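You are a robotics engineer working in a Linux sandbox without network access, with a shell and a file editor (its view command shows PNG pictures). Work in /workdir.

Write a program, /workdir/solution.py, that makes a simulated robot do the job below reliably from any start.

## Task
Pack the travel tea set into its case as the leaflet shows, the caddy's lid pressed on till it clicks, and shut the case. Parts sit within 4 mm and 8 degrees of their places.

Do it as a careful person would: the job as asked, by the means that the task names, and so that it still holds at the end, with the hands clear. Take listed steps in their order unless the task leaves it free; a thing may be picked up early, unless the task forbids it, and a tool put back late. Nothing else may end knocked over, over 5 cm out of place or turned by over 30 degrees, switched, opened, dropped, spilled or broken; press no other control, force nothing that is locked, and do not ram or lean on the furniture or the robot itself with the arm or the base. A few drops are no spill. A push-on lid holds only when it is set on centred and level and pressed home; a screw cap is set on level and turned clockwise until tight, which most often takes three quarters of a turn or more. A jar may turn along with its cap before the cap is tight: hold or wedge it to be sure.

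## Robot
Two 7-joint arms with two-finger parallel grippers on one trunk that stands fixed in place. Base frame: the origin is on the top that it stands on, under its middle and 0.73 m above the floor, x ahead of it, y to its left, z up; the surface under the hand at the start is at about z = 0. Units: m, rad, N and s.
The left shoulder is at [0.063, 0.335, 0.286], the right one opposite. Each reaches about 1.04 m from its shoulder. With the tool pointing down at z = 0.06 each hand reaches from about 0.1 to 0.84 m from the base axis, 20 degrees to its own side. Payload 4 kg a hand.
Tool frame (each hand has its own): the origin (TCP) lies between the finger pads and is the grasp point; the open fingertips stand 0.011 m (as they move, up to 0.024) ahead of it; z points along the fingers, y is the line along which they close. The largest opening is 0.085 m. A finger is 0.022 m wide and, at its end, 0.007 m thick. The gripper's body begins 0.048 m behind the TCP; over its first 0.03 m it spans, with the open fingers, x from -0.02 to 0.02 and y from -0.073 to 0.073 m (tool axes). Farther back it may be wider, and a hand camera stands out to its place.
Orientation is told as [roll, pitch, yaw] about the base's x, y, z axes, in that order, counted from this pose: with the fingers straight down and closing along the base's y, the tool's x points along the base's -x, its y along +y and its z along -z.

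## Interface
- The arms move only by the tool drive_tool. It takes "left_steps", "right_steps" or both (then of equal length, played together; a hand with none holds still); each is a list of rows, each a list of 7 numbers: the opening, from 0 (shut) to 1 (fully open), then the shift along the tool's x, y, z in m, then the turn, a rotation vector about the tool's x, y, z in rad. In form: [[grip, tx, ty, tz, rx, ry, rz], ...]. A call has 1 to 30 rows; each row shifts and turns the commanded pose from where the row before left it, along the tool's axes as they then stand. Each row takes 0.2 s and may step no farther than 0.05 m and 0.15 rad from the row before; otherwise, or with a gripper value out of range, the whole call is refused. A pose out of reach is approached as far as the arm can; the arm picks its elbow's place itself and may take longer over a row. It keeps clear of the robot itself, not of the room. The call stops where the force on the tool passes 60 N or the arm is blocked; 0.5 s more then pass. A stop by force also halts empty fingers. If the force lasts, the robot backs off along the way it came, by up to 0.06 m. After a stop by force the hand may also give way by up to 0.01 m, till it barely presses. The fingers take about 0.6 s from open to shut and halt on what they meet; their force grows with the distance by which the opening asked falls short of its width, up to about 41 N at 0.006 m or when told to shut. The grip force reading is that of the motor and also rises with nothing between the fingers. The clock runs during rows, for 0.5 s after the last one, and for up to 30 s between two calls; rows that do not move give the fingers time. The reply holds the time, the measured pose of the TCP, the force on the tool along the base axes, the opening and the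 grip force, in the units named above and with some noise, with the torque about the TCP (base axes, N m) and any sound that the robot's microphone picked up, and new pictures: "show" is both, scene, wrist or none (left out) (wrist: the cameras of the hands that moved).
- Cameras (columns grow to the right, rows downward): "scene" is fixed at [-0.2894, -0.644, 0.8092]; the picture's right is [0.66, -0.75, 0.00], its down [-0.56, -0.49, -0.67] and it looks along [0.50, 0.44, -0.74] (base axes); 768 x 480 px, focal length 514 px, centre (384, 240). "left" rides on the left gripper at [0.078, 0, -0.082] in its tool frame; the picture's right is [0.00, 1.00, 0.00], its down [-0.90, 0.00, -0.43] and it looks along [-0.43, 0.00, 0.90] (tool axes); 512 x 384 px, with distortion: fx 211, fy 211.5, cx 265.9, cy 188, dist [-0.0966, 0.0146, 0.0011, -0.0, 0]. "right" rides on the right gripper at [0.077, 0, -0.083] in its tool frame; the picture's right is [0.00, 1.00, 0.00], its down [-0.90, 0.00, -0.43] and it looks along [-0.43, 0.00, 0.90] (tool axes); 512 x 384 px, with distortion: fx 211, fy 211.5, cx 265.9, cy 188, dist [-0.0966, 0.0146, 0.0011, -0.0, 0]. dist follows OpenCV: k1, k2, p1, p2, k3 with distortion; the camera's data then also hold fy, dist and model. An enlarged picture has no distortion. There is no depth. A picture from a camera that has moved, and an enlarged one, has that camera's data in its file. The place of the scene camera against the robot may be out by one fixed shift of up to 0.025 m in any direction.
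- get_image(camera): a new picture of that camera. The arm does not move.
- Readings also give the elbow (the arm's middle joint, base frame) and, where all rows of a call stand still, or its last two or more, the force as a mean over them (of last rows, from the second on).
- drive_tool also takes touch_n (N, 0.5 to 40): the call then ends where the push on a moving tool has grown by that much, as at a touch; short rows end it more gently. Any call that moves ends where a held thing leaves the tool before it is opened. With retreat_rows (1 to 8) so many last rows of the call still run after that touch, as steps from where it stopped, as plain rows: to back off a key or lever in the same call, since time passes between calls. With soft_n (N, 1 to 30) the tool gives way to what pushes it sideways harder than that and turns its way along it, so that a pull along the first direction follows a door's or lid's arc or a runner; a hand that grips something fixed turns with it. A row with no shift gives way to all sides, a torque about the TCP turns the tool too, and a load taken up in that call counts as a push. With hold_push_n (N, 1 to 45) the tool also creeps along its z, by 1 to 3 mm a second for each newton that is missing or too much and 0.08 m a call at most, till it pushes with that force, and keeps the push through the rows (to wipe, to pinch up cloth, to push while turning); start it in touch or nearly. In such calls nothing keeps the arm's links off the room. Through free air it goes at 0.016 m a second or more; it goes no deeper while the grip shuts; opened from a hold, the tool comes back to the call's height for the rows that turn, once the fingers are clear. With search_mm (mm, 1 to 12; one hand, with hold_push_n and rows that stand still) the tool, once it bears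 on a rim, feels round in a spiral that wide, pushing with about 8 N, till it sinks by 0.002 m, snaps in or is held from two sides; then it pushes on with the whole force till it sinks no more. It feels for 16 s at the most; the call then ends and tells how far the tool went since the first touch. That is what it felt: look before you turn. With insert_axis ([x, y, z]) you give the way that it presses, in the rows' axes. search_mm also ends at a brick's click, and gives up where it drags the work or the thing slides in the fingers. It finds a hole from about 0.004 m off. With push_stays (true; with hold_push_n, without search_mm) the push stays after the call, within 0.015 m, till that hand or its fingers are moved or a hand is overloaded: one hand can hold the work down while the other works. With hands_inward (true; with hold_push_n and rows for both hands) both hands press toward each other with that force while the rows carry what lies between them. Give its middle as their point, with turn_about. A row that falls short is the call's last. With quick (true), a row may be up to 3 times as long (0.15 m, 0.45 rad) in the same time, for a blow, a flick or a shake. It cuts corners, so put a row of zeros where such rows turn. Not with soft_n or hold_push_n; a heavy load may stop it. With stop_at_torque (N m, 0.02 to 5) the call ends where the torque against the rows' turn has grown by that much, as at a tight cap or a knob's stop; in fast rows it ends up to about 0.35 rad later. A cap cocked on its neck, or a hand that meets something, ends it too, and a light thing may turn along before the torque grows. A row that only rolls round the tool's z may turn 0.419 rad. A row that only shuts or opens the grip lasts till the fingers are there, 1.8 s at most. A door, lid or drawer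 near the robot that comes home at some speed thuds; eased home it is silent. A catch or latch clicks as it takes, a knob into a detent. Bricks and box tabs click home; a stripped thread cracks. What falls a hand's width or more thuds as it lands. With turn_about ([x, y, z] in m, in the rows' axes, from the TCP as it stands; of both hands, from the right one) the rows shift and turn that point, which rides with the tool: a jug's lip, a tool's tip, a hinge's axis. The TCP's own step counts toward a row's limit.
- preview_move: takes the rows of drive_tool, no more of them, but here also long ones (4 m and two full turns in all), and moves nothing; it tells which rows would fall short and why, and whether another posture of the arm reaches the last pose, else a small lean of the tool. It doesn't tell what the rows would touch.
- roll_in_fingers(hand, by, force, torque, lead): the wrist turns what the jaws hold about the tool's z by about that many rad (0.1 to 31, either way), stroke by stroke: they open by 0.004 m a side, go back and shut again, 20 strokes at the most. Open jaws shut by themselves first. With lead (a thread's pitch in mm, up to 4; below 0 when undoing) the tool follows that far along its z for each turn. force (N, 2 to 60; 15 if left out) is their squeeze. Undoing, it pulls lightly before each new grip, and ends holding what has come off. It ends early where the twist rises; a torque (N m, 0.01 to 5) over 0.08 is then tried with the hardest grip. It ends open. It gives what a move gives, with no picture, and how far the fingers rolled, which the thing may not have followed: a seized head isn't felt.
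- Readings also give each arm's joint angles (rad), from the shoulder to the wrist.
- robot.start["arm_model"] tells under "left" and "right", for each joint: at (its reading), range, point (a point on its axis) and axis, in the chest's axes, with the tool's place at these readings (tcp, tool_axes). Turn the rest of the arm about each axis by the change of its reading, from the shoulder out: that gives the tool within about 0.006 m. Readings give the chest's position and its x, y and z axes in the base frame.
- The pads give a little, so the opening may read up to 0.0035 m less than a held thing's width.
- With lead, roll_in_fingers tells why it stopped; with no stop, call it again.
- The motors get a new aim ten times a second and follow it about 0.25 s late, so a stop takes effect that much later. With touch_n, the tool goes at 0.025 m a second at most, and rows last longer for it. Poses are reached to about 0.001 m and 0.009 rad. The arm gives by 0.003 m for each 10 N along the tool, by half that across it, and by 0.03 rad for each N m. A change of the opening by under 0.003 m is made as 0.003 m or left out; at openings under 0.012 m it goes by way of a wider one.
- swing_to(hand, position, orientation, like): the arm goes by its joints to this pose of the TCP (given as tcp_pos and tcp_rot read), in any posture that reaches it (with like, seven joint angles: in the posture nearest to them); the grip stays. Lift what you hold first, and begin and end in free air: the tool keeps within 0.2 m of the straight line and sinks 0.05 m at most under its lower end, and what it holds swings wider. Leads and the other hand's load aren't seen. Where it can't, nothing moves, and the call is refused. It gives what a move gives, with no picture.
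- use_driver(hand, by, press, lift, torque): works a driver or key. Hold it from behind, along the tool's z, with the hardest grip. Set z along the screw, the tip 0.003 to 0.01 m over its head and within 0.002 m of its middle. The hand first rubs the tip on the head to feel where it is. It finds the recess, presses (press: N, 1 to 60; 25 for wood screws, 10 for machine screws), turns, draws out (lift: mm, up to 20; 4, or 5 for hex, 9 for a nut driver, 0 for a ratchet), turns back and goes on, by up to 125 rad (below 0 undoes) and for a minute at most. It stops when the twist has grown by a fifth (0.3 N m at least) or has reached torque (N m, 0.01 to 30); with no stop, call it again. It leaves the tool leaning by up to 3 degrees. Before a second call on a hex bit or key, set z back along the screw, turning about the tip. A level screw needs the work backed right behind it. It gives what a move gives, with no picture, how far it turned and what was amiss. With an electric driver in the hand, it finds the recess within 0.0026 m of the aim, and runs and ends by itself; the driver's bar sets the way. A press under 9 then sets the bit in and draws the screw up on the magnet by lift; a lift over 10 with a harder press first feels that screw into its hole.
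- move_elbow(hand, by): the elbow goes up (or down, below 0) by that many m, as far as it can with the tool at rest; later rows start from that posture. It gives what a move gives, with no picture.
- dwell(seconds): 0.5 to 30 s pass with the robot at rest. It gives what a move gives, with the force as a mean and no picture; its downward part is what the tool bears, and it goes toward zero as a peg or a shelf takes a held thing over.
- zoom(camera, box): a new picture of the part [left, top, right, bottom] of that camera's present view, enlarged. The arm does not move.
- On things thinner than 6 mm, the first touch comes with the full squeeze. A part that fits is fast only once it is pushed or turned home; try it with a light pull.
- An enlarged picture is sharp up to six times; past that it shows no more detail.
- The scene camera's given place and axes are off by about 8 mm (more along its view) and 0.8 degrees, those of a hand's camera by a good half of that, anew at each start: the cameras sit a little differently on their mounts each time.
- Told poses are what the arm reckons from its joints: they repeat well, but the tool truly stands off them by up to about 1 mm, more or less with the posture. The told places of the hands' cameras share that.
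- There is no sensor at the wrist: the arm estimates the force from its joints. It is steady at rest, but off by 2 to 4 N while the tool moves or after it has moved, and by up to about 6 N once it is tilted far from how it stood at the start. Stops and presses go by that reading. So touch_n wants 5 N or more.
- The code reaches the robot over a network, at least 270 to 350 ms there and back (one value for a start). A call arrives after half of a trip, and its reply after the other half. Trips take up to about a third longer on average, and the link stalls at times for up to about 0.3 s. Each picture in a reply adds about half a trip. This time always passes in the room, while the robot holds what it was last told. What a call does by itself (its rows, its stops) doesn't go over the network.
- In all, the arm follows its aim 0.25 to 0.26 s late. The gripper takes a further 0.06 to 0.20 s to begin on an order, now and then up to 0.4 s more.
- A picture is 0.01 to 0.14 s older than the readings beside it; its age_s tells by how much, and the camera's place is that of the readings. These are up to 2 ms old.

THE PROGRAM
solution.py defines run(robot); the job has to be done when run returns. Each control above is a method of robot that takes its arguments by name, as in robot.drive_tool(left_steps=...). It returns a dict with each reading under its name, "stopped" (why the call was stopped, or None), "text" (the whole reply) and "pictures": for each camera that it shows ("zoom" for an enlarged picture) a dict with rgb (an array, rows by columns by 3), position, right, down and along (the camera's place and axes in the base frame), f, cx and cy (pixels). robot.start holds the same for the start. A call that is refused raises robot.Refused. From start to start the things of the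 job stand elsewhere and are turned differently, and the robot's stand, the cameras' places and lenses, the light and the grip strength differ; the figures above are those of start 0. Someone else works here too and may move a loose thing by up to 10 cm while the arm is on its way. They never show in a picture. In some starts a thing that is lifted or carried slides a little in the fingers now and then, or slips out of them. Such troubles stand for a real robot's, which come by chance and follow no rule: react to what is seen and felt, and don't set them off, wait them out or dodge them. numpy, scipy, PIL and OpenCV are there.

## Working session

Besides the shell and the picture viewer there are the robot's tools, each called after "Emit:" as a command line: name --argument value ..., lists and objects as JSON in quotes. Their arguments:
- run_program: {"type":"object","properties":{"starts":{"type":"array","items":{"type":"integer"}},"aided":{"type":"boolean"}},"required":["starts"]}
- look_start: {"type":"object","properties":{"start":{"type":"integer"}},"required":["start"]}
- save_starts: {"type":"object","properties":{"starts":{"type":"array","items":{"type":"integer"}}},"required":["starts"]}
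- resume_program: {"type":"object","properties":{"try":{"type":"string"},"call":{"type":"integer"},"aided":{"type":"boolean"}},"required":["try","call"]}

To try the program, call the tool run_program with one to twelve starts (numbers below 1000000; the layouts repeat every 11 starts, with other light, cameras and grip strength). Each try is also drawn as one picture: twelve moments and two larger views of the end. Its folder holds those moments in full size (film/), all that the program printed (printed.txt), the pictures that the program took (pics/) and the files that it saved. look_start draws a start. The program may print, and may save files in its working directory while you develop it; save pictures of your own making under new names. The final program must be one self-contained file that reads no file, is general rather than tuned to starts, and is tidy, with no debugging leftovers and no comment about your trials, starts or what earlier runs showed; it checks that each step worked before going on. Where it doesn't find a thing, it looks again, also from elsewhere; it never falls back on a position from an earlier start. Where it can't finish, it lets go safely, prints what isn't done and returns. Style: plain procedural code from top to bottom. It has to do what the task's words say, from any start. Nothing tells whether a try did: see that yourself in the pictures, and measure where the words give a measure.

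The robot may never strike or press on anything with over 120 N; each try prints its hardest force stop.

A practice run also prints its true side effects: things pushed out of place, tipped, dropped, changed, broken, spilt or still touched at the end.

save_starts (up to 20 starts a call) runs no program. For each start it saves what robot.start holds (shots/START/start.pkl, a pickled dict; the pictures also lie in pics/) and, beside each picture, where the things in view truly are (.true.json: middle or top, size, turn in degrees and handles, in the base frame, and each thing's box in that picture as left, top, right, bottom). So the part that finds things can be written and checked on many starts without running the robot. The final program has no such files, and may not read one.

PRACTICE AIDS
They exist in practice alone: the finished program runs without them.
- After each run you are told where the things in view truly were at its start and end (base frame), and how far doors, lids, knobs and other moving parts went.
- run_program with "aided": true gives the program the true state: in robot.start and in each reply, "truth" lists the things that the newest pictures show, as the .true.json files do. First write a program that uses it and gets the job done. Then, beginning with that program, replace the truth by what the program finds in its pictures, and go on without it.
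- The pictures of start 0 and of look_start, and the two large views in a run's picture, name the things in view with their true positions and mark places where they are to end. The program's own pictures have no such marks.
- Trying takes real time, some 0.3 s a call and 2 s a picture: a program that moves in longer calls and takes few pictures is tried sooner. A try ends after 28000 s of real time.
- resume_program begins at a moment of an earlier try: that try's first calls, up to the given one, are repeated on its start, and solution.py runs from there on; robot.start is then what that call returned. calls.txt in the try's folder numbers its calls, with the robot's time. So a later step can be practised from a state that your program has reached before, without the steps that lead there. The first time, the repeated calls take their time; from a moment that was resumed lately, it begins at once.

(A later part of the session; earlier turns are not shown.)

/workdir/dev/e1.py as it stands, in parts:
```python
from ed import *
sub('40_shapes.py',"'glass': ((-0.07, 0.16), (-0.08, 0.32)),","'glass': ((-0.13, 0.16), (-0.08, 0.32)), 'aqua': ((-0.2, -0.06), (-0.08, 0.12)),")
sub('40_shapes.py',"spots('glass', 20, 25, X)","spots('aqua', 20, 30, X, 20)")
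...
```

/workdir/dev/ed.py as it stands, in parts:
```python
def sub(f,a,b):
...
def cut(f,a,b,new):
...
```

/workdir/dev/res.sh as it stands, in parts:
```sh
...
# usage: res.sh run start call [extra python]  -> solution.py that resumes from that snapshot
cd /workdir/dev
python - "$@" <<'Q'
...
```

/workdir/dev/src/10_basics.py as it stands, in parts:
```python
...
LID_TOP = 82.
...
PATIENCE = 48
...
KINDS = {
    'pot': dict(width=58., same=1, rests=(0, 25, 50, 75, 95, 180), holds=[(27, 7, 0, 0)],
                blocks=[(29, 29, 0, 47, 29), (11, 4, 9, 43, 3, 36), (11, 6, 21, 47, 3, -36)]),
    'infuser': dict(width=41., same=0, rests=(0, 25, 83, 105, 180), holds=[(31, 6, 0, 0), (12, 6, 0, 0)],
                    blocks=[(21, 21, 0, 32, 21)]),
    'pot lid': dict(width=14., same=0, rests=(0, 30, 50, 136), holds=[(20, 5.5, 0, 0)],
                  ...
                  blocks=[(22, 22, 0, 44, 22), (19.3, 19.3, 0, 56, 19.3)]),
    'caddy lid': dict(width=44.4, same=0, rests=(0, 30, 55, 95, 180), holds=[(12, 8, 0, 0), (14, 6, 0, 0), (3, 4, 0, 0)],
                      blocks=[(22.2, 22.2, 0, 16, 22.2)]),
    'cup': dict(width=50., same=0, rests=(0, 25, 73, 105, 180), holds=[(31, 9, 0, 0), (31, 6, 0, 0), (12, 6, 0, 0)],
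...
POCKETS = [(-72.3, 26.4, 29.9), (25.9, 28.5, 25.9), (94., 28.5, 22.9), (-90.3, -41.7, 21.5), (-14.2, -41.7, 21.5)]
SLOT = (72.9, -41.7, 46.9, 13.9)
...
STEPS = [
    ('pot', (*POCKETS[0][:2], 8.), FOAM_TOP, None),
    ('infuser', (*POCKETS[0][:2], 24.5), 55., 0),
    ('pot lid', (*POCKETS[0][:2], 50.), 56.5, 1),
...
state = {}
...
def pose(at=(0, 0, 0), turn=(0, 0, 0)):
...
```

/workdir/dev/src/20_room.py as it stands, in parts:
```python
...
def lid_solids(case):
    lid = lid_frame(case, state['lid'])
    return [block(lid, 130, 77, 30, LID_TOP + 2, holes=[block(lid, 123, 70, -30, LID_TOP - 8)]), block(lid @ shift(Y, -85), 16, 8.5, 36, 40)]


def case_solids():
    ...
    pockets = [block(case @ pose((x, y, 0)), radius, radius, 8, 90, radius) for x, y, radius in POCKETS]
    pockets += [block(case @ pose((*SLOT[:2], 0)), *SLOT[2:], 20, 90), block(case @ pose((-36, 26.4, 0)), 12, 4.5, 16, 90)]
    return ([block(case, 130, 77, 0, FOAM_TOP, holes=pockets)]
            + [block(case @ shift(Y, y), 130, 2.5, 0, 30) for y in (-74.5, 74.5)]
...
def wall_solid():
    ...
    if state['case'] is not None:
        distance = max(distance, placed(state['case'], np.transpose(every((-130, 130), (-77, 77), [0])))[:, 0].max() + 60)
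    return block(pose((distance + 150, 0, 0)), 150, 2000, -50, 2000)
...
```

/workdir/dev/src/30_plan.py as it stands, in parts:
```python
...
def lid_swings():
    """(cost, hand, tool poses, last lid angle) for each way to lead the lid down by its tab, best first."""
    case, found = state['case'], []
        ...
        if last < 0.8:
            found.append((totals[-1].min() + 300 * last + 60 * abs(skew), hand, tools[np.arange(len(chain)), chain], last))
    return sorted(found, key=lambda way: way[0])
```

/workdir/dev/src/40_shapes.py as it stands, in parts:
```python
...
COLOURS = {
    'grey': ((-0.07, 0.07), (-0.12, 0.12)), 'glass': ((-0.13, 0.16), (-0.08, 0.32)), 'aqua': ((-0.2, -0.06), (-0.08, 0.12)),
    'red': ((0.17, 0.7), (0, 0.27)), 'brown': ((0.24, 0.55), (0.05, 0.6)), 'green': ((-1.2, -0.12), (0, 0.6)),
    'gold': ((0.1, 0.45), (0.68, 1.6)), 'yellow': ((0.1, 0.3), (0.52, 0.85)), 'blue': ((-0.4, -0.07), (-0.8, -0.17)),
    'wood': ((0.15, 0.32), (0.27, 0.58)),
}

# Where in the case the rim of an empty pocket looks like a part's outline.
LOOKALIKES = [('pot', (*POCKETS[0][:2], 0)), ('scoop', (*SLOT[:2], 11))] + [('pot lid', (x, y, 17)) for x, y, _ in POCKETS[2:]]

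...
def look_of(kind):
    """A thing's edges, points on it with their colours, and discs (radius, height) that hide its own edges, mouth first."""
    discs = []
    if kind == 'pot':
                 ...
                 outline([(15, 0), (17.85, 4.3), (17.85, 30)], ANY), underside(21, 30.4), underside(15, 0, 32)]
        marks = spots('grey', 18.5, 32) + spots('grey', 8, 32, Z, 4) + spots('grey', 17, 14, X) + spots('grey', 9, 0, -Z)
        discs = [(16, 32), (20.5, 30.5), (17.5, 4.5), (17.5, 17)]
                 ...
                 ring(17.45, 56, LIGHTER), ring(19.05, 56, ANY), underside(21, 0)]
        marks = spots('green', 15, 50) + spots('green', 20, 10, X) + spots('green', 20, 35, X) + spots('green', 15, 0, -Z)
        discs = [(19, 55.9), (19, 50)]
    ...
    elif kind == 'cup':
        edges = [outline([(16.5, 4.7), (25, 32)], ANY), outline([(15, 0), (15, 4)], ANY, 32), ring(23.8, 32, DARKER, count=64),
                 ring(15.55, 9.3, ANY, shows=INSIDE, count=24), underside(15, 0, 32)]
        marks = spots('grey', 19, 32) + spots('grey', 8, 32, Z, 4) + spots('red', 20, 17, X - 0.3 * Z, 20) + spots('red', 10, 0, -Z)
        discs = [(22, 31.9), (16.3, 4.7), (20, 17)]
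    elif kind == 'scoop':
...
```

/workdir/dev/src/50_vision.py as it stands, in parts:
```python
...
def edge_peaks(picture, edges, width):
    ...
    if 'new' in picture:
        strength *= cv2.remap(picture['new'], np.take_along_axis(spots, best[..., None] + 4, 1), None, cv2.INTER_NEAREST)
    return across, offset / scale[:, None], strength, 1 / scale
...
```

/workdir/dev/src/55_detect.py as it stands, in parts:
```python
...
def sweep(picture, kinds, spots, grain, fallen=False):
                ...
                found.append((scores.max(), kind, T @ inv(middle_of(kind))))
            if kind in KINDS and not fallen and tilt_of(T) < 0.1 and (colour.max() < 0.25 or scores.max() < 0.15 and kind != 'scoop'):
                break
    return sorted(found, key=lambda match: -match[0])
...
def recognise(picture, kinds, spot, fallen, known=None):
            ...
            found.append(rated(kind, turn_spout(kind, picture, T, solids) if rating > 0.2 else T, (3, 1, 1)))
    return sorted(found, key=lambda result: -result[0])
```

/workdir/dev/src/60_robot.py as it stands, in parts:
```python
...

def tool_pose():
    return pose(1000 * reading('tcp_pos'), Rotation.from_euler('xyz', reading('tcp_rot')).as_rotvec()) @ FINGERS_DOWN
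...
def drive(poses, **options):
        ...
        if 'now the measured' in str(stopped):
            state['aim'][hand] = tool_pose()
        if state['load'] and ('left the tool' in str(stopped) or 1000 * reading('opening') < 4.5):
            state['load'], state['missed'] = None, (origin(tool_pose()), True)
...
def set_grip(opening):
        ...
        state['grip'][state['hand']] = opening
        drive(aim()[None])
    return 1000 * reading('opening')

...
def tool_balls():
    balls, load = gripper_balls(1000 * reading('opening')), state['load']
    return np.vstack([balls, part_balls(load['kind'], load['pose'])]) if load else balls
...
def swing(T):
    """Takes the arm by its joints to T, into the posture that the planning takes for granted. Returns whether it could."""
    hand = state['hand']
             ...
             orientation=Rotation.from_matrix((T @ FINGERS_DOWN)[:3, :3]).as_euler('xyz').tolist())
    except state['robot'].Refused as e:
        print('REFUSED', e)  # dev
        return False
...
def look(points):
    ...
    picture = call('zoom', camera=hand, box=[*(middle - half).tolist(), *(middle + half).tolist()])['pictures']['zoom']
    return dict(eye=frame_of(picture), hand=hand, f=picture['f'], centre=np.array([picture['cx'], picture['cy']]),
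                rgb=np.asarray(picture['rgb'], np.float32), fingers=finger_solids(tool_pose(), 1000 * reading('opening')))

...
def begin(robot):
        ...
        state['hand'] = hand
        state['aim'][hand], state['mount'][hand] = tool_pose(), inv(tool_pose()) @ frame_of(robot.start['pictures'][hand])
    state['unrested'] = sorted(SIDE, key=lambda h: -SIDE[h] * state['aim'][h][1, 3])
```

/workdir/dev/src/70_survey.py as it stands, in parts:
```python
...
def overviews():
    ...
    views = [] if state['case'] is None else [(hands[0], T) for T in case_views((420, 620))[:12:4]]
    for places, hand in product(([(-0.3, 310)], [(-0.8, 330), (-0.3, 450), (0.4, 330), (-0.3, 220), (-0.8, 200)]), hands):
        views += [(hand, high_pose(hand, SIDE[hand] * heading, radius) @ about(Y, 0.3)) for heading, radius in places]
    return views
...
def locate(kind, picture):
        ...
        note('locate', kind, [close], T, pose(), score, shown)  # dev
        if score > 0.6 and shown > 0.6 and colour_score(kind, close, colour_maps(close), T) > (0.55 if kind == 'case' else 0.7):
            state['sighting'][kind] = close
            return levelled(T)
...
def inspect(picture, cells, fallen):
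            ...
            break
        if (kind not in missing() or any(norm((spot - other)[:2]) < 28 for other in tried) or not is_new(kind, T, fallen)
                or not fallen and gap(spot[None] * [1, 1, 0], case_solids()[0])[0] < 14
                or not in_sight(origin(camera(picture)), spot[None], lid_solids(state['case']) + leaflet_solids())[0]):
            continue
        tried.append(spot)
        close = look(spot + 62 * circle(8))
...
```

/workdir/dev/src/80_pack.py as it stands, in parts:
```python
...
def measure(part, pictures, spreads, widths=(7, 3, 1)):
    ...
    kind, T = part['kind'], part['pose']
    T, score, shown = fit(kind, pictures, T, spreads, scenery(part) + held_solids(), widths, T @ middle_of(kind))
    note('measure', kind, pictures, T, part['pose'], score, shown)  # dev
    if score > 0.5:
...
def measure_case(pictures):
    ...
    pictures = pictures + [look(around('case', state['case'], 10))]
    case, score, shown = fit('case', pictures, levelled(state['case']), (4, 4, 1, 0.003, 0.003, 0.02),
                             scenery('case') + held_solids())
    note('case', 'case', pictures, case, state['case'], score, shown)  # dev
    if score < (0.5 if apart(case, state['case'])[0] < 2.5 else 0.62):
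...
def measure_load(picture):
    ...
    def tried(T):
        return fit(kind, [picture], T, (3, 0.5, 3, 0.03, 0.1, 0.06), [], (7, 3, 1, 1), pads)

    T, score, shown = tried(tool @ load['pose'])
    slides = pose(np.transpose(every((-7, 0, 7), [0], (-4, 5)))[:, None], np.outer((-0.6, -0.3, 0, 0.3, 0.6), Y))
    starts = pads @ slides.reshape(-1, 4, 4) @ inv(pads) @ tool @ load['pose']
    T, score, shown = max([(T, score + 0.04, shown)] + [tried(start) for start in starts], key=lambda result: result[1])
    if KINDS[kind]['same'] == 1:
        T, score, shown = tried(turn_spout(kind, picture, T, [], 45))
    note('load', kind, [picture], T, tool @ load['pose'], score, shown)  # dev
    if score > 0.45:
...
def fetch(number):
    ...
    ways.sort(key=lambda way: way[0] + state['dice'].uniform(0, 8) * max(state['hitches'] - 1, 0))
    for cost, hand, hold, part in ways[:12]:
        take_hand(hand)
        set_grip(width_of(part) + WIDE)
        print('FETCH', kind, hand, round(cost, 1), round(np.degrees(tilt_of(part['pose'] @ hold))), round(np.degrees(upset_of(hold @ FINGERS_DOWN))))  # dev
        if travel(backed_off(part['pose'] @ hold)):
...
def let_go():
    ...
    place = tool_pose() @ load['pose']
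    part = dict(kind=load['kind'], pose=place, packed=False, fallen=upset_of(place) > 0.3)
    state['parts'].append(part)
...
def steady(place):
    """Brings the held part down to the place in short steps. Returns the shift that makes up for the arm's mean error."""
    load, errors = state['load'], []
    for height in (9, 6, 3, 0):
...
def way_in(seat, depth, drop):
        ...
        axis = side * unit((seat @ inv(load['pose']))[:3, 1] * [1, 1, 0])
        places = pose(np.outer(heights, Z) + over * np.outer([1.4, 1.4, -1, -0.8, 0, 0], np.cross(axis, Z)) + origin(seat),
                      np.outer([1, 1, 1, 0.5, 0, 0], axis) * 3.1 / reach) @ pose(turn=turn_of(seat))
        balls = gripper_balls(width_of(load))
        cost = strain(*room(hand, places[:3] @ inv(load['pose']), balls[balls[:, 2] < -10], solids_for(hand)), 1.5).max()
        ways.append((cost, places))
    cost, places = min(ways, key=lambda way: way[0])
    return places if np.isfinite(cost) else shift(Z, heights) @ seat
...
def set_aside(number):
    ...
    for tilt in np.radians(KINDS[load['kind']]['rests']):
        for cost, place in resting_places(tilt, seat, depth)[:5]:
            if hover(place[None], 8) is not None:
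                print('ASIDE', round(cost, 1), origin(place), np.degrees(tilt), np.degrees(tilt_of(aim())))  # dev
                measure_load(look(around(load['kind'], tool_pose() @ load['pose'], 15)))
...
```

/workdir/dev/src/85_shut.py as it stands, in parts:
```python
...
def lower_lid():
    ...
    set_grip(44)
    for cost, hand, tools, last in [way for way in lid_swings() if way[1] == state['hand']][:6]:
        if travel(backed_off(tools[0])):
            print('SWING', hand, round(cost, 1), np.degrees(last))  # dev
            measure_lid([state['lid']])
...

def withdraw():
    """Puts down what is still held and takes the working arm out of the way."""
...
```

```bash
cd /workdir/dev; cat dev_res.py res.sh; cat dev_drop.py dev_flip.py; cat > /tmp/e.py <<'E'
import sys; sys.path.insert(0,'/workdir/dev')
from ed import *
sub('10_basics.py',"""    'caddy lid': dict(width=44.4, same=0, rests=(0, 30, 55, 95, 180), holds=[(12, 8, 0, 0), (14, 6, 0, 0), (3, 4, 0, 0)],
                      blocks=[(22.2, 22.2, 0, 16, 22.2)]),""","""    'caddy lid': dict(width=44.4, same=0, rests=(0, 30, 55, 95, 180), blocks=[(22.2, 22.2, 0, 16, 22.2)],
                      holds=[(12, 8, 0, 0), (14, 6, 0, 0), (3, 4, 0, 0)]),""")
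sub('20_room.py',"""    return [block(lid, 130, 77, 30, LID_TOP + 2, holes=[block(lid, 123, 70, -30, LID_TOP - 8)]), block(lid @ shift(Y, -85), 16, 8.5, 36, 40)]""",
"""    hollow, tab = block(lid, 123, 70, -30, LID_TOP - 8), block(lid @ shift(Y, -85), 16, 8.5, 36, 40)
    return [block(lid, 130, 77, 30, LID_TOP + 2, holes=[hollow]), tab]""")
sub('20_room.py',"""    pockets += [block(case @ pose((*SLOT[:2], 0)), *SLOT[2:], 20, 90), block(case @ pose((-36, 26.4, 0)), 12, 4.5, 16, 90)]""",
"""    pockets += [block(case @ pose((*SLOT[:2], 0)), *SLOT[2:], 20, 90),
                block(case @ pose((-36, 26.4, 0)), 12, 4.5, 16, 90)]""")
sub('20_room.py',"""        distance = max(distance, placed(state['case'], np.transpose(every((-130, 130), (-77, 77), [0])))[:, 0].max() + 60)""",
"""        corners = placed(state['case'], np.transpose(every((-130, 130), (-77, 77), [0])))
        distance = max(distance, corners[:, 0].max() + 60)""")
sub('30_plan.py',"""            found.append((totals[-1].min() + 300 * last + 60 * abs(skew), hand, tools[np.arange(len(chain)), chain], last))""",
"""            total = totals[-1].min() + 300 * last + 60 * abs(skew)
            found.append((total, hand, tools[np.arange(len(chain)), chain]))""")
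sub('30_plan.py','''(cost, hand, tool poses, last lid angle) for each way''','''(cost, hand, tool poses) for each way''')
sub('40_shapes.py',"""    'grey': ((-0.07, 0.07), (-0.12, 0.12)), 'glass': ((-0.13, 0.16), (-0.08, 0.32)), 'aqua': ((-0.2, -0.06), (-0.08, 0.12)),
    'red': ((0.17, 0.7), (0, 0.27)), 'brown': ((0.24, 0.55), (0.05, 0.6)), 'green': ((-1.2, -0.12), (0, 0.6)),
    'gold': ((0.1, 0.45), (0.68, 1.6)), 'yellow': ((0.1, 0.3), (0.52, 0.85)), 'blue': ((-0.4, -0.07), (-0.8, -0.17)),
    'wood': ((0.15, 0.32), (0.27, 0.58)),
""","""    'grey': ((-0.07, 0.07), (-0.12, 0.12)), 'glass': ((-0.13, 0.16), (-0.08, 0.32)),
    'aqua': ((-0.2, -0.06), (-0.08, 0.12)), 'red': ((0.17, 0.7), (0, 0.27)),
    'brown': ((0.24, 0.55), (0.05, 0.6)), 'green': ((-1.2, -0.12), (0, 0.6)),
    'gold': ((0.1, 0.45), (0.68, 1.6)), 'yellow': ((0.1, 0.3), (0.52, 0.85)),
    'blue': ((-0.4, -0.07), (-0.8, -0.17)), 'wood': ((0.15, 0.32), (0.27, 0.58)),
""")
sub('40_shapes.py',"""LOOKALIKES = [('pot', (*POCKETS[0][:2], 0)), ('scoop', (*SLOT[:2], 11))] + [('pot lid', (x, y, 17)) for x, y, _ in POCKETS[2:]]""",
"""LOOKALIKES = [('pot', (*POCKETS[0][:2], 0)), ('scoop', (*SLOT[:2], 11)),
              *[('pot lid', (x, y, 17)) for x, y, _ in POCKETS[2:]]]""")
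sub('40_shapes.py','''    """A thing's edges, points on it with their colours, and discs (radius, height) that hide its own edges, mouth first."""''',
'''    """A thing's edges, points on it with their colours, and discs (radius, height) that hide its own
    edges, mouth first."""''')
sub('40_shapes.py',"""        marks = spots('grey', 18.5, 32) + spots('grey', 8, 32, Z, 4) + spots('grey', 17, 14, X) + spots('grey', 9, 0, -Z)""",
"""        marks = (spots('grey', 18.5, 32) + spots('grey', 8, 32, Z, 4) + spots('grey', 17, 14, X)
                 + spots('grey', 9, 0, -Z))""")
sub('40_shapes.py',"""        marks = spots('green', 15, 50) + spots('green', 20, 10, X) + spots('green', 20, 35, X) + spots('green', 15, 0, -Z)""",
"""        marks = (spots('green', 15, 50) + spots('green', 20, 10, X) + spots('green', 20, 35, X)
                 + spots('green', 15, 0, -Z))""")
sub('40_shapes.py',"""        edges = [outline([(16.5, 4.7), (25, 32)], ANY), outline([(15, 0), (15, 4)], ANY, 32), ring(23.8, 32, DARKER, count=64),
                 ring(15.55, 9.3, ANY, shows=INSIDE, count=24), underside(15, 0, 32)]
        marks = spots('grey', 19, 32) + spots('grey', 8, 32, Z, 4) + spots('red', 20, 17, X - 0.3 * Z, 20) + spots('red', 10, 0, -Z)""",
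"""        edges = [outline([(16.5, 4.7), (25, 32)], ANY), outline([(15, 0), (15, 4)], ANY, 32),
                 ring(23.8, 32, DARKER, count=64), ring(15.55, 9.3, ANY, shows=INSIDE, count=24), underside(15, 0, 32)]
        marks = (spots('grey', 19, 32) + spots('grey', 8, 32, Z, 4) + spots('red', 20, 17, X - 0.3 * Z, 20)
                 + spots('red', 10, 0, -Z))""")
sub('50_vision.py',"""        strength *= cv2.remap(picture['new'], np.take_along_axis(spots, best[..., None] + 4, 1), None, cv2.INTER_NEAREST)""",
"""        peaks = np.take_along_axis(spots, best[..., None] + 4, 1)
        strength *= cv2.remap(picture['new'], peaks, None, cv2.INTER_NEAREST)""")
sub('55_detect.py',"""            if kind in KINDS and not fallen and tilt_of(T) < 0.1 and (colour.max() < 0.25 or scores.max() < 0.15 and kind != 'scoop'):
                break""","""            hopeless = colour.max() < 0.25 or scores.max() < 0.15 and kind != 'scoop'
            if hopeless and kind in KINDS and not fallen and tilt_of(T) < 0.1:
                break""")
sub('55_detect.py',"""    return sorted(found, key=lambda result: -result[0])
""","""    return sorted(found, key=lambda result: -result[0])


""")
sub('60_robot.py','''    """Takes the arm by its joints to T, into the posture that the planning takes for granted. Returns whether it could."""''',
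'''    """Takes the arm by its joints to T, into the posture that the planning counts on. Returns whether it could."""''')
sub('60_robot.py',"""    except state['robot'].Refused as e:
        print('REFUSED', e)  # dev""","""    except state['robot'].Refused:
        print('REFUSED', __import__('sys').exc_info()[1])  # dev""")
sub('60_robot.py',"""    return dict(eye=frame_of(picture), hand=hand, f=picture['f'], centre=np.array([picture['cx'], picture['cy']]),
                rgb=np.asarray(picture['rgb'], np.float32), fingers=finger_solids(tool_pose(), 1000 * reading('opening')))""",
"""    return dict(eye=frame_of(picture), hand=hand, f=picture['f'], centre=np.array([picture['cx'], picture['cy']]),
                rgb=np.asarray(picture['rgb'], np.float32), fingers=finger_solids(tool_pose(), opening()))""")
sub('60_robot.py',"""        state['aim'][hand], state['mount'][hand] = tool_pose(), inv(tool_pose()) @ frame_of(robot.start['pictures'][hand])""",
"""        state['aim'][hand] = tool_pose()
        state['mount'][hand] = inv(tool_pose()) @ frame_of(robot.start['pictures'][hand])""")
sub('60_robot.py',"""def tool_pose():""","""def jaw_gap():
    return 1000 * reading('opening')


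def tool_pose():""")
f='/workdir/dev/src/60_robot.py';s=open(f).read()
s=s.replace("finger_solids(tool_pose(), opening())","finger_solids(tool_pose(), jaw_gap())").replace("or 1000 * reading('opening') < 4.5","or jaw_gap() < 4.5").replace("        drive(aim()[None])\n    return 1000 * reading('opening')","        drive(aim()[None])\n    return jaw_gap()").replace("gripper_balls(1000 * reading('opening'))","gripper_balls(jaw_gap())")
open(f,'w').write(s)
sub('70_survey.py',"""    for places, hand in product(([(-0.3, 310)], [(-0.8, 330), (-0.3, 450), (0.4, 330), (-0.3, 220), (-0.8, 200)]), hands):
""","""    first, further = [(-0.3, 310)], [(-0.8, 330), (-0.3, 450), (0.4, 330), (-0.3, 220), (-0.8, 200)]
    for places, hand in product((first, further), hands):
""")
sub('70_survey.py',"""        if score > 0.6 and shown > 0.6 and colour_score(kind, close, colour_maps(close), T) > (0.55 if kind == 'case' else 0.7):
""","""        colour = colour_score(kind, close, colour_maps(close), T)
        if score > 0.6 and shown > 0.6 and colour > (0.55 if kind == 'case' else 0.7):
""")
sub('70_survey.py',"""        if (kind not in missing() or any(norm((spot - other)[:2]) < 28 for other in tried) or not is_new(kind, T, fallen)
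                or not fallen and gap(spot[None] * [1, 1, 0], case_solids()[0])[0] < 14
                or not in_sight(origin(camera(picture)), spot[None], lid_solids(state['case']) + leaflet_solids())[0]):
            continue
""","""        in_case = gap(spot[None] * [1, 1, 0], case_solids()[0])[0] < 14
        hidden = not in_sight(origin(camera(picture)), spot[None], lid_solids(state['case']) + leaflet_solids())[0]
        if (kind not in missing() or any(norm((spot - other)[:2]) < 28 for other in tried)
                or in_case and not fallen or hidden or not is_new(kind, T, fallen)):
            continue
""")
sub('80_pack.py',"""    part = dict(kind=load['kind'], pose=place, packed=False, fallen=upset_of(place) > 0.3)""","""    part = dict(kind=load['kind'], pose=place, packed=False, fallen=upset_of(place) > 0.3)""")
sub('80_pack.py','''    """Brings the held part down to the place in short steps. Returns the shift that makes up for the arm's mean error."""''',
'''    """Brings the held part down to the place in short steps. Returns the shift that makes up for the
    arm's mean error."""''')
sub('80_pack.py',"""        places = pose(np.outer(heights, Z) + over * np.outer([1.4, 1.4, -1, -0.8, 0, 0], np.cross(axis, Z)) + origin(seat),
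                      np.outer([1, 1, 1, 0.5, 0, 0], axis) * 3.1 / reach) @ pose(turn=turn_of(seat))
        balls = gripper_balls(width_of(load))
        cost = strain(*room(hand, places[:3] @ inv(load['pose']), balls[balls[:, 2] < -10], solids_for(hand)), 1.5).max()
        ways.append((cost, places))
""","""        aside = over * np.outer([1.4, 1.4, -1, -0.8, 0, 0], np.cross(axis, Z))
        dips = np.outer([1, 1, 1, 0.5, 0, 0], axis) * 3.1 / reach
        places = pose(origin(seat) + np.outer(heights, Z) + aside, dips) @ pose(turn=turn_of(seat))
        balls = gripper_balls(width_of(load))
        costs = strain(*room(hand, places[:3] @ inv(load['pose']), balls[balls[:, 2] < -10], solids_for(hand)), 1.5)
        ways.append((costs.max(), places))
""")
sub('80_pack.py',"T, score, shown = fit(kind, pictures, T, spreads, scenery(part)","T, score, _ = fit(kind, pictures, T, spreads, scenery(part)")
sub('80_pack.py',"note('measure', kind, pictures, T, part['pose'], score, shown)","note('measure', kind, pictures, T, part['pose'], score, _)")
sub('80_pack.py',"""    case, score, shown = fit('case', pictures, levelled(state['case']), (4, 4, 1, 0.003, 0.003, 0.02),
                             scenery('case') + held_solids())""","""    case, score, _ = fit('case', pictures, levelled(state['case']), (4, 4, 1, 0.003, 0.003, 0.02),
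                         scenery('case') + held_solids())""")
sub('80_pack.py',"state['case'], score, shown)","state['case'], score, _)")
sub('80_pack.py',"(7, 3, 1, 1), pads)\n\n    T, score, shown = tried(","(7, 3, 1, 1), pads)[:2]\n\n    T, score = tried(")
sub('80_pack.py',"T, score, shown = max([(T, score + 0.04, shown)] +","T, score = max([(T, score + 0.04)] +")
sub('80_pack.py',"T, score, shown = tried(turn_spout","T, score = tried(turn_spout")
sub('80_pack.py',"tool @ load['pose'], score, shown)","tool @ load['pose'], score, 1)")
sub('80_pack.py',"for cost, hand, hold, part in ways[:12]:","for _, hand, hold, part in ways[:12]:")
sub('80_pack.py',"print('FETCH', kind, hand, round(cost, 1)","print('FETCH', kind, hand, round(_, 1)")
sub('80_pack.py',"for cost, place in resting_places(tilt, seat, depth)[:5]:","for _, place in resting_places(tilt, seat, depth)[:5]:")
sub('80_pack.py',"print('ASIDE', round(cost, 1)","print('ASIDE', round(_, 1)")
sub('85_shut.py',"for cost, hand, tools, last in [way for way in lid_swings() if way[1] == state['hand']][:6]:","for tools in [tools for _, hand, tools in lid_swings() if hand == state['hand']][:6]:")
sub('85_shut.py',"print('SWING', hand, round(cost, 1), np.degrees(last))","print('SWING', state['hand'], len(tools))")
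cut('85_shut.py','def withdraw():',None,'''def attempt(move):
    """Makes the move. Returns False, saying what went amiss, if it is broken off."""
    try:
        move()
    except Exception as hitch:
        print('Hitch:', hitch)
        print('HITCH #%d' % _calls[0], hitch if isinstance(hitch, RuntimeError) else __import__('traceback').format_exc())  # dev
        return False
    return True


def withdraw():
    """Puts down what is still held and takes the working arm out of the way."""
    if state['load']:
        attempt(lambda: set_aside(len(state['packed'])))
    if state['load']:
        set_down(shift(Z, -aim()[2, 3]) @ aim())
    park()


def run(robot):
    begin(robot)
    done, patience = 0, PATIENCE
    while not state['shut'] and patience > 0:
        if attempt(next_move):
            patience -= 1
        else:
            state['hitches'], patience = state['hitches'] + 1, patience - 4
        if len(state['packed']) > done:
            done, state['hitches'], patience = len(state['packed']), 0, PATIENCE
    attempt(withdraw)
    if state['shut']:
        print('The tea set is packed and the case is shut.')
    else:
        left = [STEPS[number][0] for number in range(len(STEPS)) if number not in state['packed']]
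        print('Not done:', ', '.join([f'pack the {kind}' for kind in left] + ['shut the case']))
''')
E
python /tmp/e.py; awk 'length>120 && !/# dev/ {print FILENAME": "FNR": "length}' src/*.py
cat > final.sh <<'E'
#!/bin/bash
# the clean build: no dev lines
cd /workdir/dev
cat src/*.py | grep -v '# dev$' > /workdir/solution.py
python - <<'P'
import ast,builtins,re
s=open('/workdir/solution.py').read();t=ast.parse(s);print(s.count('\n'),'lines')
top={n.name for n in t.body if isinstance(n,ast.FunctionDef)}|{x.id for n in t.body if isinstance(n,ast.Assign) for g in n.targets for x in ast.walk(g) if isinstance(x,ast.Name)}
top|={a.asname or a.name for n in t.body if isinstance(n,(ast.Import,ast.ImportFrom)) for a in n.names}
used={x.id for x in ast.walk(t) if isinstance(x,ast.Name) and isinstance(x.ctx,ast.Load)}
print('unused top',top-used-{'run'})
for f in t.body:
    if isinstance(f,ast.FunctionDef):
        st={x.id for x in ast.walk(f) if isinstance(x,ast.Name) and isinstance(x.ctx,ast.Store)}|{a.arg for x in ast.walk(f) if isinstance(x,ast.arguments) for a in x.args+[v for v in (x.vararg,x.kwarg) if v]}|{x.name for x in ast.walk(f) if isinstance(x,(ast.FunctionDef,ast.ExceptHandler)) and x is not f and x.name}
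        ld={x.id for x in ast.walk(f) if isinstance(x,ast.Name) and isinstance(x.ctx,ast.Load)}
        if st-ld-{'_'}: print(f.name,'unused',st-ld-{'_'})
        if ld-st-top-set(dir(builtins)): print(f.name,'undefined',ld-st-top-set(dir(builtins)))
        if st&top: print(f.name,'shadows',st&top)
for m in re.finditer(r'\n(\n*)(def |@lru|# ------)',s):
    prev=s[:m.start()].split('\n')[-1]
    if len(m.group(1))!=2 and not prev.startswith(('@','# ----')): print('blank lines',s[:m.end()].count('\n')+1)
P
E
chmod +x final.sh; ./final.sh
```

```text
def run(robot):
    state.update(sounds='',plain={},sighting={})
    restore(robot,'gASVDBYAAAAAAAB9lCiMBGNhc2WUjBZudW1weS5fY29yZS5tdWx0aWFycmF5lIwMX3JlY29uc3RydWN0lJOUjAVudW1weZSMB25kYXJyYXmUk5RLAIWUQwFilIeUUpQoSwFLBEsEhpRoBYwFZHR5cGWUk5SMAmY4lImIh5RSlChLA4wBPJROTk5K/////0r/////SwB0lGKJQ4D2Uy7lGtKgP/j6GlGA++8/G8srLcO3cb+cktKScH1wQN7nMFuJ+++/Rf+7VT3QoD9HJcEKATVrv2CNZS2Na23AdsRwG0gHar9GEredsydyP+i8TtDg/+8/3gMBB52IAEAAAAAAAAAAAAAAAAAAAAAAAAAAAAAAAAAAAAAAAADwP5R0lGKMA2xpZJRoAowGc2NhbGFylJOUaBFDCFBp6zHHKP4/lIaUUpSMB2xlYWZsZXSUaARoB0sAhZRoCYeUUpQoSwFLBEsEhpRoEYlDgLCN4MbS46o/YuB4urH07z8AAAAAAAAAAE0YMg9IgnxAYuB4urH077+wjeDG0uOqPwAAAAAAAAAAQF7ODAwYQEAAAAAAAAAAAAAAAAAAAAAAAAAAAAAA8D8AAAAAAAAAgAAAAAAAAAAAAAAAAAAAAAAAAAAAAAAAAAAAAAAAAPA/lHSUYowFcGFydHOUXZQofZQojARraW5klIwDcG90lIwEcG9zZZRoBGgHSwCFlGgJh5RSlChLAUsESwSGlGgRiUOAFT5N14KRnD94Smmvz/zvP69TXiXagAi/mc33Bv/1cUA+MRDryfzvv6JHPlN2kZw/GuWui9g6Y7++9FEmBDBkwCJLhPoxNmO/6L+cEyFqHT+esUI4+v/vP0X/G6SNFyNAAAAAAAAAAAAAAAAAAAAAAAAAAAAAAAAAAAAAAAAA8D+UdJRijAZwYWNrZWSUiIwGZmFsbGVulIl1fZQoaCaMB2luZnVzZXKUaChoBGgHSwCFlGgJh5RSlChLAUsESwSGlGgRiUOAZYyNUpgp3r9ZmVSDIDnsP0nHd/SpbGm/qn91z4MAckA2cuU2/Djsvy95ABvDKd6/izyRyI2jdr9RJTjYezZkwOjVJ8lJ9Xm/L1gtW5BZIT+cN/nd1f/vP13OEkC3fjtAAAAAAAAAAAAAAAAAAAAAAAAAAAAAAAAAAAAAAAAA8D+UdJRiaC+IaDCJdX2UKGgmjAdwb3QgbGlklGgoaARoB0sAhZRoCYeUUpQoSwFLBEsEhpRoEYlDgHKXQ2RCoe4/vVB8ao2G0r9tyrR6jsVnP+xuJjzvCnJADCqDa8SG0j8Iry6DkaDuPyS7zHjyFoq/oxrXxFJFZMAc6pVp6NJNP0RntJBksYo/8lPX/kz/7z8bR/9NAGNKQAAAAAAAAAAAAAAAAAAAAAAAAAAAAAAAAAAAAAAAAPA/lHSUYmgviGgwiXV9lChoJowHcGl0Y2hlcpRoKGgEaAdLAIWUaAmHlFKUKEsBSwRLBIaUaBGJQ4BTkqSsBaOoP3ugKi9/9u8/BaAvgFkAXj8B7ku4FVtyQI1VTght9u+/TkmjEgqkqD9Nt2DFRUVyvwcwNCxjRHDAJ63f9kCccr+ZLP2BHXNav1TV2J7n/+8/9TfvR7/II0AAAAAAAAAAAAAAAAAAAAAAAAAAAAAAAAAAAAAAAADwP5R0lGJoL4hoMIl1fZQoaCaMBWNhZGR5lGgoaARoB0sAhZRoCYeUUpQoSwFLBEsEhpRoEYlDgJA6vTB1mO4/6pHls5zA0r+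jP11S5fPyvjm/zG4fc3JAyzuvY5zA0j9p/KbDdJjuPzFE0gGxjUW/znFgznuEdMAyicbavIYrP3jHZ9UYb0Q/MS7Gi///7z/LcKNPiQciQAAAAAAAAAAAAAAAAAAAAAAAAAAAAAAAAAAAAAAAAPA/lHSUYmgviGgwiXV9lChoJowJY2FkZHkgbGlklGgoaARoB0sAhZRoCYeUUpQoSwFLBEsEhpRoEYlDgCDTgNdB9+C/UonN8yce678wL8NBcFqcv573UR20fXJAyKnKQLEc6z/1I2tgB/zgv0m4LKQRwpU/xrXv2suNdMAbcbxtY76gvxZevbAm+Yi/+kTWSQL77z+Kx6pWcLBLQAAAAAAAAAAAAAAAAAAAAAAAAAAAAAAAAAAAAAAAAPA/lHSUYmgviGgwiXV9lChoJowDY3VwlGgoaARoB0sAhZRoCYeUUpQoSwFLBEsEhpRoEYlDgGSp3J7KR+w/OJS7PCrx3T9SZLjdCLOCv4EXENPXW2tAU1pfyLnx3b/mBjgbA0jsP/IB24JyqV+/QOhZcwxgYsC//VkWc1l9PxHUrxxUfng/955mqqT/7z+EqjR2XmYjQAAAAAAAAAAAAAAAAAAAAAAAAAAAAAAAAAAAAAAAAPA/lHSUYmgviGgwiXV9lChoJmhaaChoBGgHSwCFlGgJh5RSlChLAUsESwSGlGgRiUOAZrsaPW6O3j/ciM6/9B3sv1DiSRRDOGq/4ekAVoa7a0A+tl1H9x3sP2s9l/qHjt4/0GazeKKnWL9zMHu4Dt5rwGBUG0+lWWc/1s7tAg8nYb+wHTni8v/vPzXCYz0loyNAAAAAAAAAAAAAAAAAAAAAAAAAAAAAAAAAAAAAAAAA8D+UdJRiaC+IaDCJdX2UKGgmaFpoKGgEaAdLAIWUaAmHlFKUKEsBSwRLBIaUaBGJQ4A80tmIVGXnP5Mj12XX1OU/Q9MaubM+dL8rqIucHmFrQBME+Xf81OW/byXKLjhl5z/f33PXf1pyv6Dv0khAYmLAjGGlBh09Qj+yZjoUDzt7Pztph1TR/+8/9shgPd6fM0AAAAAAAAAAAAAAAAAAAAAAAAAAAAAAAAAAAAAAAADwP5R0lGJoL4hoMIl1fZQoaCZoWmgoaARoB0sAhZRoCYeUUpQoSwFLBEsEhpRoEYlDgIaqD6bDR6S/sYll3IT577+XFsEoUDFtv0aKvEbuxGtAw0msG5H57z8X87b0M0ikv7Suc0EfoEw/u3VKgq7Pa8DEXJiYP51Qv3n6n6jg4my/hn9L4vH/7z9ZWT4RC9cyQAAAAAAAAAAAAAAAAAAAAAAAAAAAAAAAAAAAAAAAAPA/lHSUYmgviGgwiXVlaC99lChLAGglSwFoMUsCaDlLA2hBSwRoSUsFaFFLBmhZSwdoYUsIaGhLCWhvdYwEbG9hZJR9lChoJowFc2Nvb3CUaChoBGgHSwCFlGgJh5RSlChLAUsESwSGlGgRiUOA4KO3TT1g6L8wZ+fnqFRwPwk9sGFHu+S/IPzOt8IxKEDCLUvyTtd4v8fXoWAg/+8/XjOaVcQ0iz+cKLrCwmvdv1yEOZQlu+Q/3pMHJ1/FjD9AaSdAYF/ov2ACcdeYwjtAAAAAAAAAAAAAAAAAAAAAAAAAAAAAAAAAAAAAAAAA8D+UdJRidYwGbWlzc2VklGgEaAdLAIWUaAmHlFKUKEsBSwOFlGgRiUMYU384KK76cUDJjt3ZTyGDwG94xg+Qax5AlHSUYomGlIwFd2hpdGWUfZQojARsZWZ0lGgEaAdLAIWUaAmHlFKUKEsBSwKFlGgOjAJmNJSJiIeUUpQoSwNoEk5OTkr/////Sv////9LAHSUYolDCAAEuLwAD+q8lHSUYowFcmlnaHSUaARoB0sAhZRoCYeUUpQoSwFLAoWUaJGJQwgABlq8AF32vJR0lGJ1jApjYWxpYnJhdGVklI+UKGiVaIqQjANhaW2UfZQoaIpoBGgHSwCFlGgJh5RSlChLAUsESwSGlGgRiUOAiQa1DyhK4T/jDAmPVO3qP8IojIuGx5Q83FqouwmVcEDnDAmPVO3qP4cGtQ8oSuG/GZ9nB1z/ezzMWxRhEk6EQELflBG/zZG8k5s0vXeOg7z0///////vvwAAAAAAwHdAAAAAAAAAAAAAAAAAAAAAAAAAAAAAAAAAAAAAAAAA8D+UdJRiaJVoBGgHSwCFlGgJh5RSlChLAUsESwSGlGgRiUOAm9fVSRutkr/3AON2hvjvPyeD6W/ZxaM/Dyd22YgCbEDfuvfTiW/oP4SNKW965KM/TJNFAMGf5L/gmv4ExM9ywJDFC2A6p+S/ZAluPi8pkj+ZF+Kvom/ovw4dnkeCKlJAAAAAAAAAAAAAAAAAAAAAAAAAAAAAAAAAAAAAAAAA8D+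UdJRidYwFbW91bnSUfZQoaIpoBGgHSwCFlGgJh5RSlChLAUsESwSGlGgRiUOAQEutWtIQNr+QrhUKJODsv/oBRV4xldu/zMzMzMwsU0BeGmLQ+v/vP6D9/NbWFkU/QF/qhUtwYb8AlJmZmZm5v4Bchc4aAmI/4L2B5y+V278hD8LnHuDsP5qZmZmZuVTAAAAAAAAAAAAAAAAAAAAAAAAAAAAAAAAAAAAAAAAA8D+UdJRiaJVoBGgHSwCFlGgJh5RSlChLAUsESwSGlGgRiUOAar5H4WTlOb8XRhgx4tzsvymmBr7Qotu/jLPSTXwHU0CU2DFn/v/vPyEpY8VTdCM/NQXl3ngSVL8ASOi5eUTFv0eXKsuIJ1M/S/PCZNGi278qYuGg4NzsPxhw9A7dxFTAAAAAAAAAAAAAAAAAAAAAAAAAAAAAAAAAAAAAAAAA8D+UdJRidYwEbGVuc5R9lChoimgEaAdLAIWUaAmHlFKUKEsBSwRLBIaUaBGJQ4DjQljk+v/vP8uPtA+N9EC/Jcg1v6yTYb/w/tiStJADwDm1C/wAiEA/xIbBpNn/7z9goj2Hw694v0gQoE2pQxRAwe0e8yGaYT/+WSAFna54P11PRRXV/+8/TOT2LcuPG8AAAAAAAAAAAAAAAAAAAAAAAAAAAAAAAAAAAAAAAADwP5R0lGJolWgEaAdLAIWUaAmHlFKUKEsBSwRLBIaUaBGJQ4DbzZbC8v/vP69qo6fDWVM/g388kUx0a7+tPK69TvB2PxGNRP95PVO/Ag5YTfr/7z9JGNxO+X5gP2BRryEC8Du/a7jNgkR5az+XELWVsXZgv/J6j/jv/+8/2o0/+Wyr5z8AAAAAAAAAAAAAAAAAAAAAAAAAAAAAAAAAAAAAAADwP5R0lGJ1jARncmlwlH2UKGiKR0A2AAAAAAAAaJVLAHWMBGhhbmSUaJWMBmFzdHJheZSJjAdjbGlja2VklIiMBHNodXSUiYwFc3Rvb2SUXZQoaARoB0sAhZRoCYeUUpQoSwFLA4WUaBGJQxitd38+iY1xQH95ssmBGkPAEMhpwUNi4T+UdJRiaARoB0sAhZRoCYeUUpQoSwFLA4WUaBGJQxjJbT1vmrRjQC/w7OVpFYLA6fABCWofG0CUdJRiaARoB0sAhZRoCYeUUpQoSwFLA4WUaBGJQxiA35DyB4RxQIW69U66XX3APzwAg0ChIUCUdJRiaARoB0sAhZRoCYeUUpQoSwFLA4WUaBGJQxgqN3HlxGdoQJ2fOR+KnX7AwCmbnhopIUCUdJRiaARoB0sAhZRoCYeUUpQoSwFLA4WUaBGJQxiXU+EvbmhoQN32b6MmsnnAmDiQFaZwH0CUdJRiaARoB0sAhZRoCYeUUpQoSwFLA4WUaBGJQxilfODgZw1yQJ5Xg7K0OIPAB2DNHgLkF0CUdJRiaARoB0sAhZRoCYeUUpQoSwFLA4WUaBGJQxgJATAus3h3QILrsGSl2ELA8AywGd/a5r+UdJRiaARoB0sAhZRoCYeUUpQoSwFLA4WUaBGJQxhwbRI84Kl4QIEB3GIKpIDA7gVYWwHTIECUdJRiaARoB0sAhZRoCYeUUpQoSwFLA4WUaBGJQxg3RMYA2iZwQH1wl1CheWpArBfI8T1kIkCUdJRiaARoB0sAhZRoCYeUUpQoSwFLA4WUaBGJQxgq1ILh3nFlQGdpZTLX6FZAaq1zXgxpIkCUdJRiaARoB0sAhZRoCYeUUpQoSwFLA4WUaBGJQxhyOnLkrcx2QHISh2JVemtAEjlLZs24FECUdJRiZYwEd2lkZZR9lCiMBXNjZW5llH2UKIwIcG9zaXRpb26UaARoB0sAhZRoCYeUUpQoSwFLA4WUaBGJQxgvbqMBvAVyv8X+snvysKA/gSbChqdX8D+UdJRijAVyaWdodJRoBGgHSwCFlGgJh5RSlChLAUsDhZRoEYlDGOeMKO0NvuS/ke18PzVe6L8AAAAAAAAAAJR0lGKMBGRvd26UaARoB0sAhZRoCYeUUpQoSwFLA4WUaBGJQxgSpb3BFybnv78OnDOitOM/eJyiI7n807+UdJRijAVhbG9uZ5RoBGgHSwCFlGgJh5RSlChLAUsDhZRoEYlDGACRfvs6cM4/Y+5aQj7oyb9mZmZmZmbuv5R0lGKMAWaUR0B6MAAAAAAAjAJjeJRHQHgAAAAAAACMAmN5lEdAbgAAAAAAAIwFYWdlX3OURz+z987ZFocrdYwFcmlnaHSUfZQojAhwb3NpdGlvbpRoBGgHSwCFlGgJh5RSlChLAUsDhZRoEYlDGFafq63YX9Y/gQTFjzF33b8xCKwcWmTbP5R0lGKMBXJpZ2h0lGgEaAdLAIWUaAmHlFKUKEsBSwOFlGgRiUMYLUMc6+I2Oj8AAAAAAAD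wPy1DHOviNmq/lHSUYowEZG93bpRoBGgHSwCFlGgJh5RSlChLAUsDhZRoEYlDGAwCK4cW2ew//Knx0k1iUD82qz5XW7HbP5R0lGKMBWFsb25nlGgEaAdLAIWUaAmHlFKUKEsBSwOFlGgRiUMYNqs+V1ux2z/6fmq8dJNovwwCK4cW2ey/lHSUYmoyAQAAR0BqYAAAAAAAjAJjeJRHQHCeZmZmZmaMAmN5lEdAZ4AAAAAAAIwCZnmUR0BqcAAAAAAAjARkaXN0lGgEaAdLAIWUaAmHlFKUKEsBSwWFlGgRiUMoXynLEMe6uL+fPCzUmuaNPy9uowG8BVI/AAAAAAAAAIAAAAAAAAAAAJR0lGKMBW1vZGVslIwGcmFkaWFslIwFYWdlX3OURz+dsi0OVgQZdYwEbGVmdJR9lCiMCHBvc2l0aW9ulGgEaAdLAIWUaAmHlFKUKEsBSwOFlGgRiUMYPujZrPpc3T/1udqK/WW3v799HThnRNU/lHSUYowFcmlnaHSUaARoB0sAhZRoCYeUUpQoSwFLA4WUaBGJQxgtQxzr4jY6PwAAAAAAAPA/L26jAbwFYr+UdJRijARkb3dulGgEaAdLAIWUaAmHlFKUKEsBSwOFlGgRiUMY/yH99nXg7D/HuriNBvBGPy/dJAaBlds/lHSUYowFYWxvbmeUaARoB0sAhZRoCYeUUpQoSwFLA4WUaBGJQxgv3SQGgZXbPxWMSuoENGG//yH99nXg7L+UdJRiajIBAABHQGpgAAAAAACMAmN4lEdAcJ5mZmZmZowCY3mUR0BngAAAAAAAjAJmeZRHQGpwAAAAAACMBGRpc3SUaARoB0sAhZRoCYeUUpQoSwFLBYWUaBGJQyhfKcsQx7q4v588LNSa5o0/L26jAbwFUj8AAAAAAAAAgAAAAAAAAAAAlHSUYowFbW9kZWyUjAZyYWRpYWyUjAVhZ2Vfc5RHP5qfvnbItDl1dXUu',347); state['aim'][state['hand']]=state['aim'][state['hand']] if apart(aim(),tool_pose())[0]<2.5 else tool_pose()
    pass
    work(robot)
#!/bin/bash
# usage: res.sh run start call [extra python]  -> solution.py that resumes from that snapshot
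cd /workdir/dev
python - "$@" <<'Q'
import sys,pickle,base64
run,s,n=sys.argv[1:4];d=pickle.load(open(f'/workdir/runs/{run}_start{s}/out.pkl','rb'))
b=base64.b64encode(d['snaps'][int(n)]).decode();extra=sys.argv[4] if len(sys.argv)>4 else 'pass'
open('dev_res.py','w').write(f'''
def run(robot):
    state.update(sounds='',plain={{}},sighting={{}},unrested=[],cramped=False)
    restore(robot,{b!r},{n}); state['aim'][state['hand']]=state['aim'][state['hand']] if apart(aim(),tool_pose())[0]<2.5 else tool_pose()
    {extra}
    work(robot)
''')
Q
./build.sh dev_log.py dev_res.py dev_run2.py
# ---- dev: lets go of parts in mid-carry
_follow=follow; _dropped=set(); _rng=[None]; _plan={}
DROP_STEPS=range(11); TIP=0.0
_hover=hover
def hover(seats,depth):
    n=len(state['packed'])
    if _rng[0] is None: _rng[0]=np.random.default_rng(int(abs(state['case'][0,3])*1000))
    r=_rng[0]
    if n in _dropped or n not in DROP_STEPS: return _hover(seats,depth)
    _dropped.add(n); _plan['armed']=True
    try: return _hover(seats,depth)
    finally: _plan['armed']=False
def follow(path,gaps):
    r=_rng[0]
    if not _plan.get('armed') or len(path)<12: return _follow(path,gaps)
    _plan['armed']=False
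    k=int(len(path)*r.uniform(0.25,0.97)); hand=state['hand']; kind=state['load']['kind']
    _c=globals()['call']
    def cut_call(control,**a):
        rows=a[hand+'_steps']
        if len(rows)<30 or True:
            globals()['call']=_c
            j=max(1,min(len(rows)-1,int(len(rows)*r.uniform(0.2,0.9))))
            rows=[list(x) for x in rows[:j+2]]
            for x in rows[j:]: x[0]=(KINDS[kind]['width']+8)/85
            rows+= [[0,0,0,0,0,0,0]]*4
            rep=_c(control,**{hand+'_steps':rows[:30]})
            rep=dict(_c(control,**{hand+'_steps':[[0,0,0,0,0,0,0]]}),stopped='dropped')
            print('HITCH-DROP',kind,origin(tool_pose()).round())
            return rep
    globals()['call']=cut_call
    try: _follow(path,gaps)
    finally: globals()['call']=_c
_inspect=inspect
def inspect(picture,cells,fallen):
    n=len(state['parts']);_inspect(picture,cells,fallen)
    if fallen:
        for p in state['parts'][n:]:
            c=centre_of(p['kind'],p['pose']);ts=[t for t in picture['truth'] or [] if NAMES.get(t['name'],'x')[0]==p['kind']]
            t=min(ts,key=lambda t:norm(np.array(t['centre'])*1e3-c)) if ts else None
            print('HITCH-FOUND',p['kind'],origin(inv(state['case'])@pose(c)).round(),'upset %d'%np.degrees(upset_of(p['pose'])),'truth',t and ((c-np.array(t['centre'])*1e3).round(),t.get('tilt')))
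# ---- dev: tips parts out of the hand, so that they land lying or upside down
FLIP=@@FLIP@@; _flipped=set(); _fetch=fetch
def fetch(n):
    if n>max(FLIP): state['shut']=True; return
    if n not in FLIP or n in _flipped: return _fetch(n)
    r=np.random.default_rng(int(abs(state['case'][0,3])*1000)+n); kind=STEPS[n][0]
    ways=[(w[0]+20*abs(tilt_of(w[2])-0.8),*w[1:],p) for p in state['parts'] if p['kind']==kind and not p['packed'] for w in best_holds(p,None,0)]
    _,hand,hold,part=min(ways,key=lambda w:w[0]);take_hand(hand);set_grip(width_of(part)+WIDE)
    if not (travel(backed_off(part['pose']@hold)) and look_again(part)): return
    grasp(part,hold);_flipped.add(n)
    home=origin(aim());want=np.radians(r.choice([95,130,130]))
    for i in range(4000):
        s=home+(origin(state['case'])-home)*r.uniform(0,0.7)+r.normal(0,40,3);s[2]=r.uniform(70,130)+i/60
        T=pose(s)@about(Z,r.uniform(0,7))@about(Y,r.uniform(-1.45,1.45))@about(X,r.uniform(-.4,.4))@FINGERS_DOWN
        if abs(upset_of(T@state['load']['pose'])-want)>0.12+i/6000: continue
        g,sl=room(hand,T,tool_balls(),solids_for(hand))
        if g>10 and sl>.2 and travel(T): break
    state['load']=None;set_grip(85);state['missed']=(origin(aim()),True)
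    print('HITCH-DROP',kind,origin(aim()).round())
_inspect=inspect
def inspect(picture,cells,fallen):
    n=len(state['parts']);_inspect(picture,cells,fallen)
    if fallen:
        for p in state['parts'][n:]:
            c=centre_of(p['kind'],p['pose']);ts=[t for t in picture['truth'] or [] if NAMES.get(t['name'],'x')[0]==p['kind']]
            t=min(ts,key=lambda t:norm(np.array(t['centre'])*1e3-c)) if ts else None
            print('HITCH-FOUND',p['kind'],origin(inv(state['case'])@pose(c)).round(),'upset %d'%np.degrees(upset_of(p['pose'])),'truth',t and (round(norm(c-np.array(t['centre'])*1e3)),t.get('tilt')))
2132 lines
unused top set()
between shadows {'swing'}
direct_route shadows {'line'}
where_finite shadows {'measure'}
tube shadows {'line'}
in_picture shadows {'spots'}
edge_peaks shadows {'spots'}
spot_under shadows {'spots'}
ground shadows {'spots'}
template shadows {'spots'}
sweep shadows {'spots'}
colour_at shadows {'spots'}
look shadows {'spots'}
viewpoints shadows {'spots'}
best_view shadows {'spots'}
note_plain shadows {'spots'}
free_spots shadows {'spots'}
```

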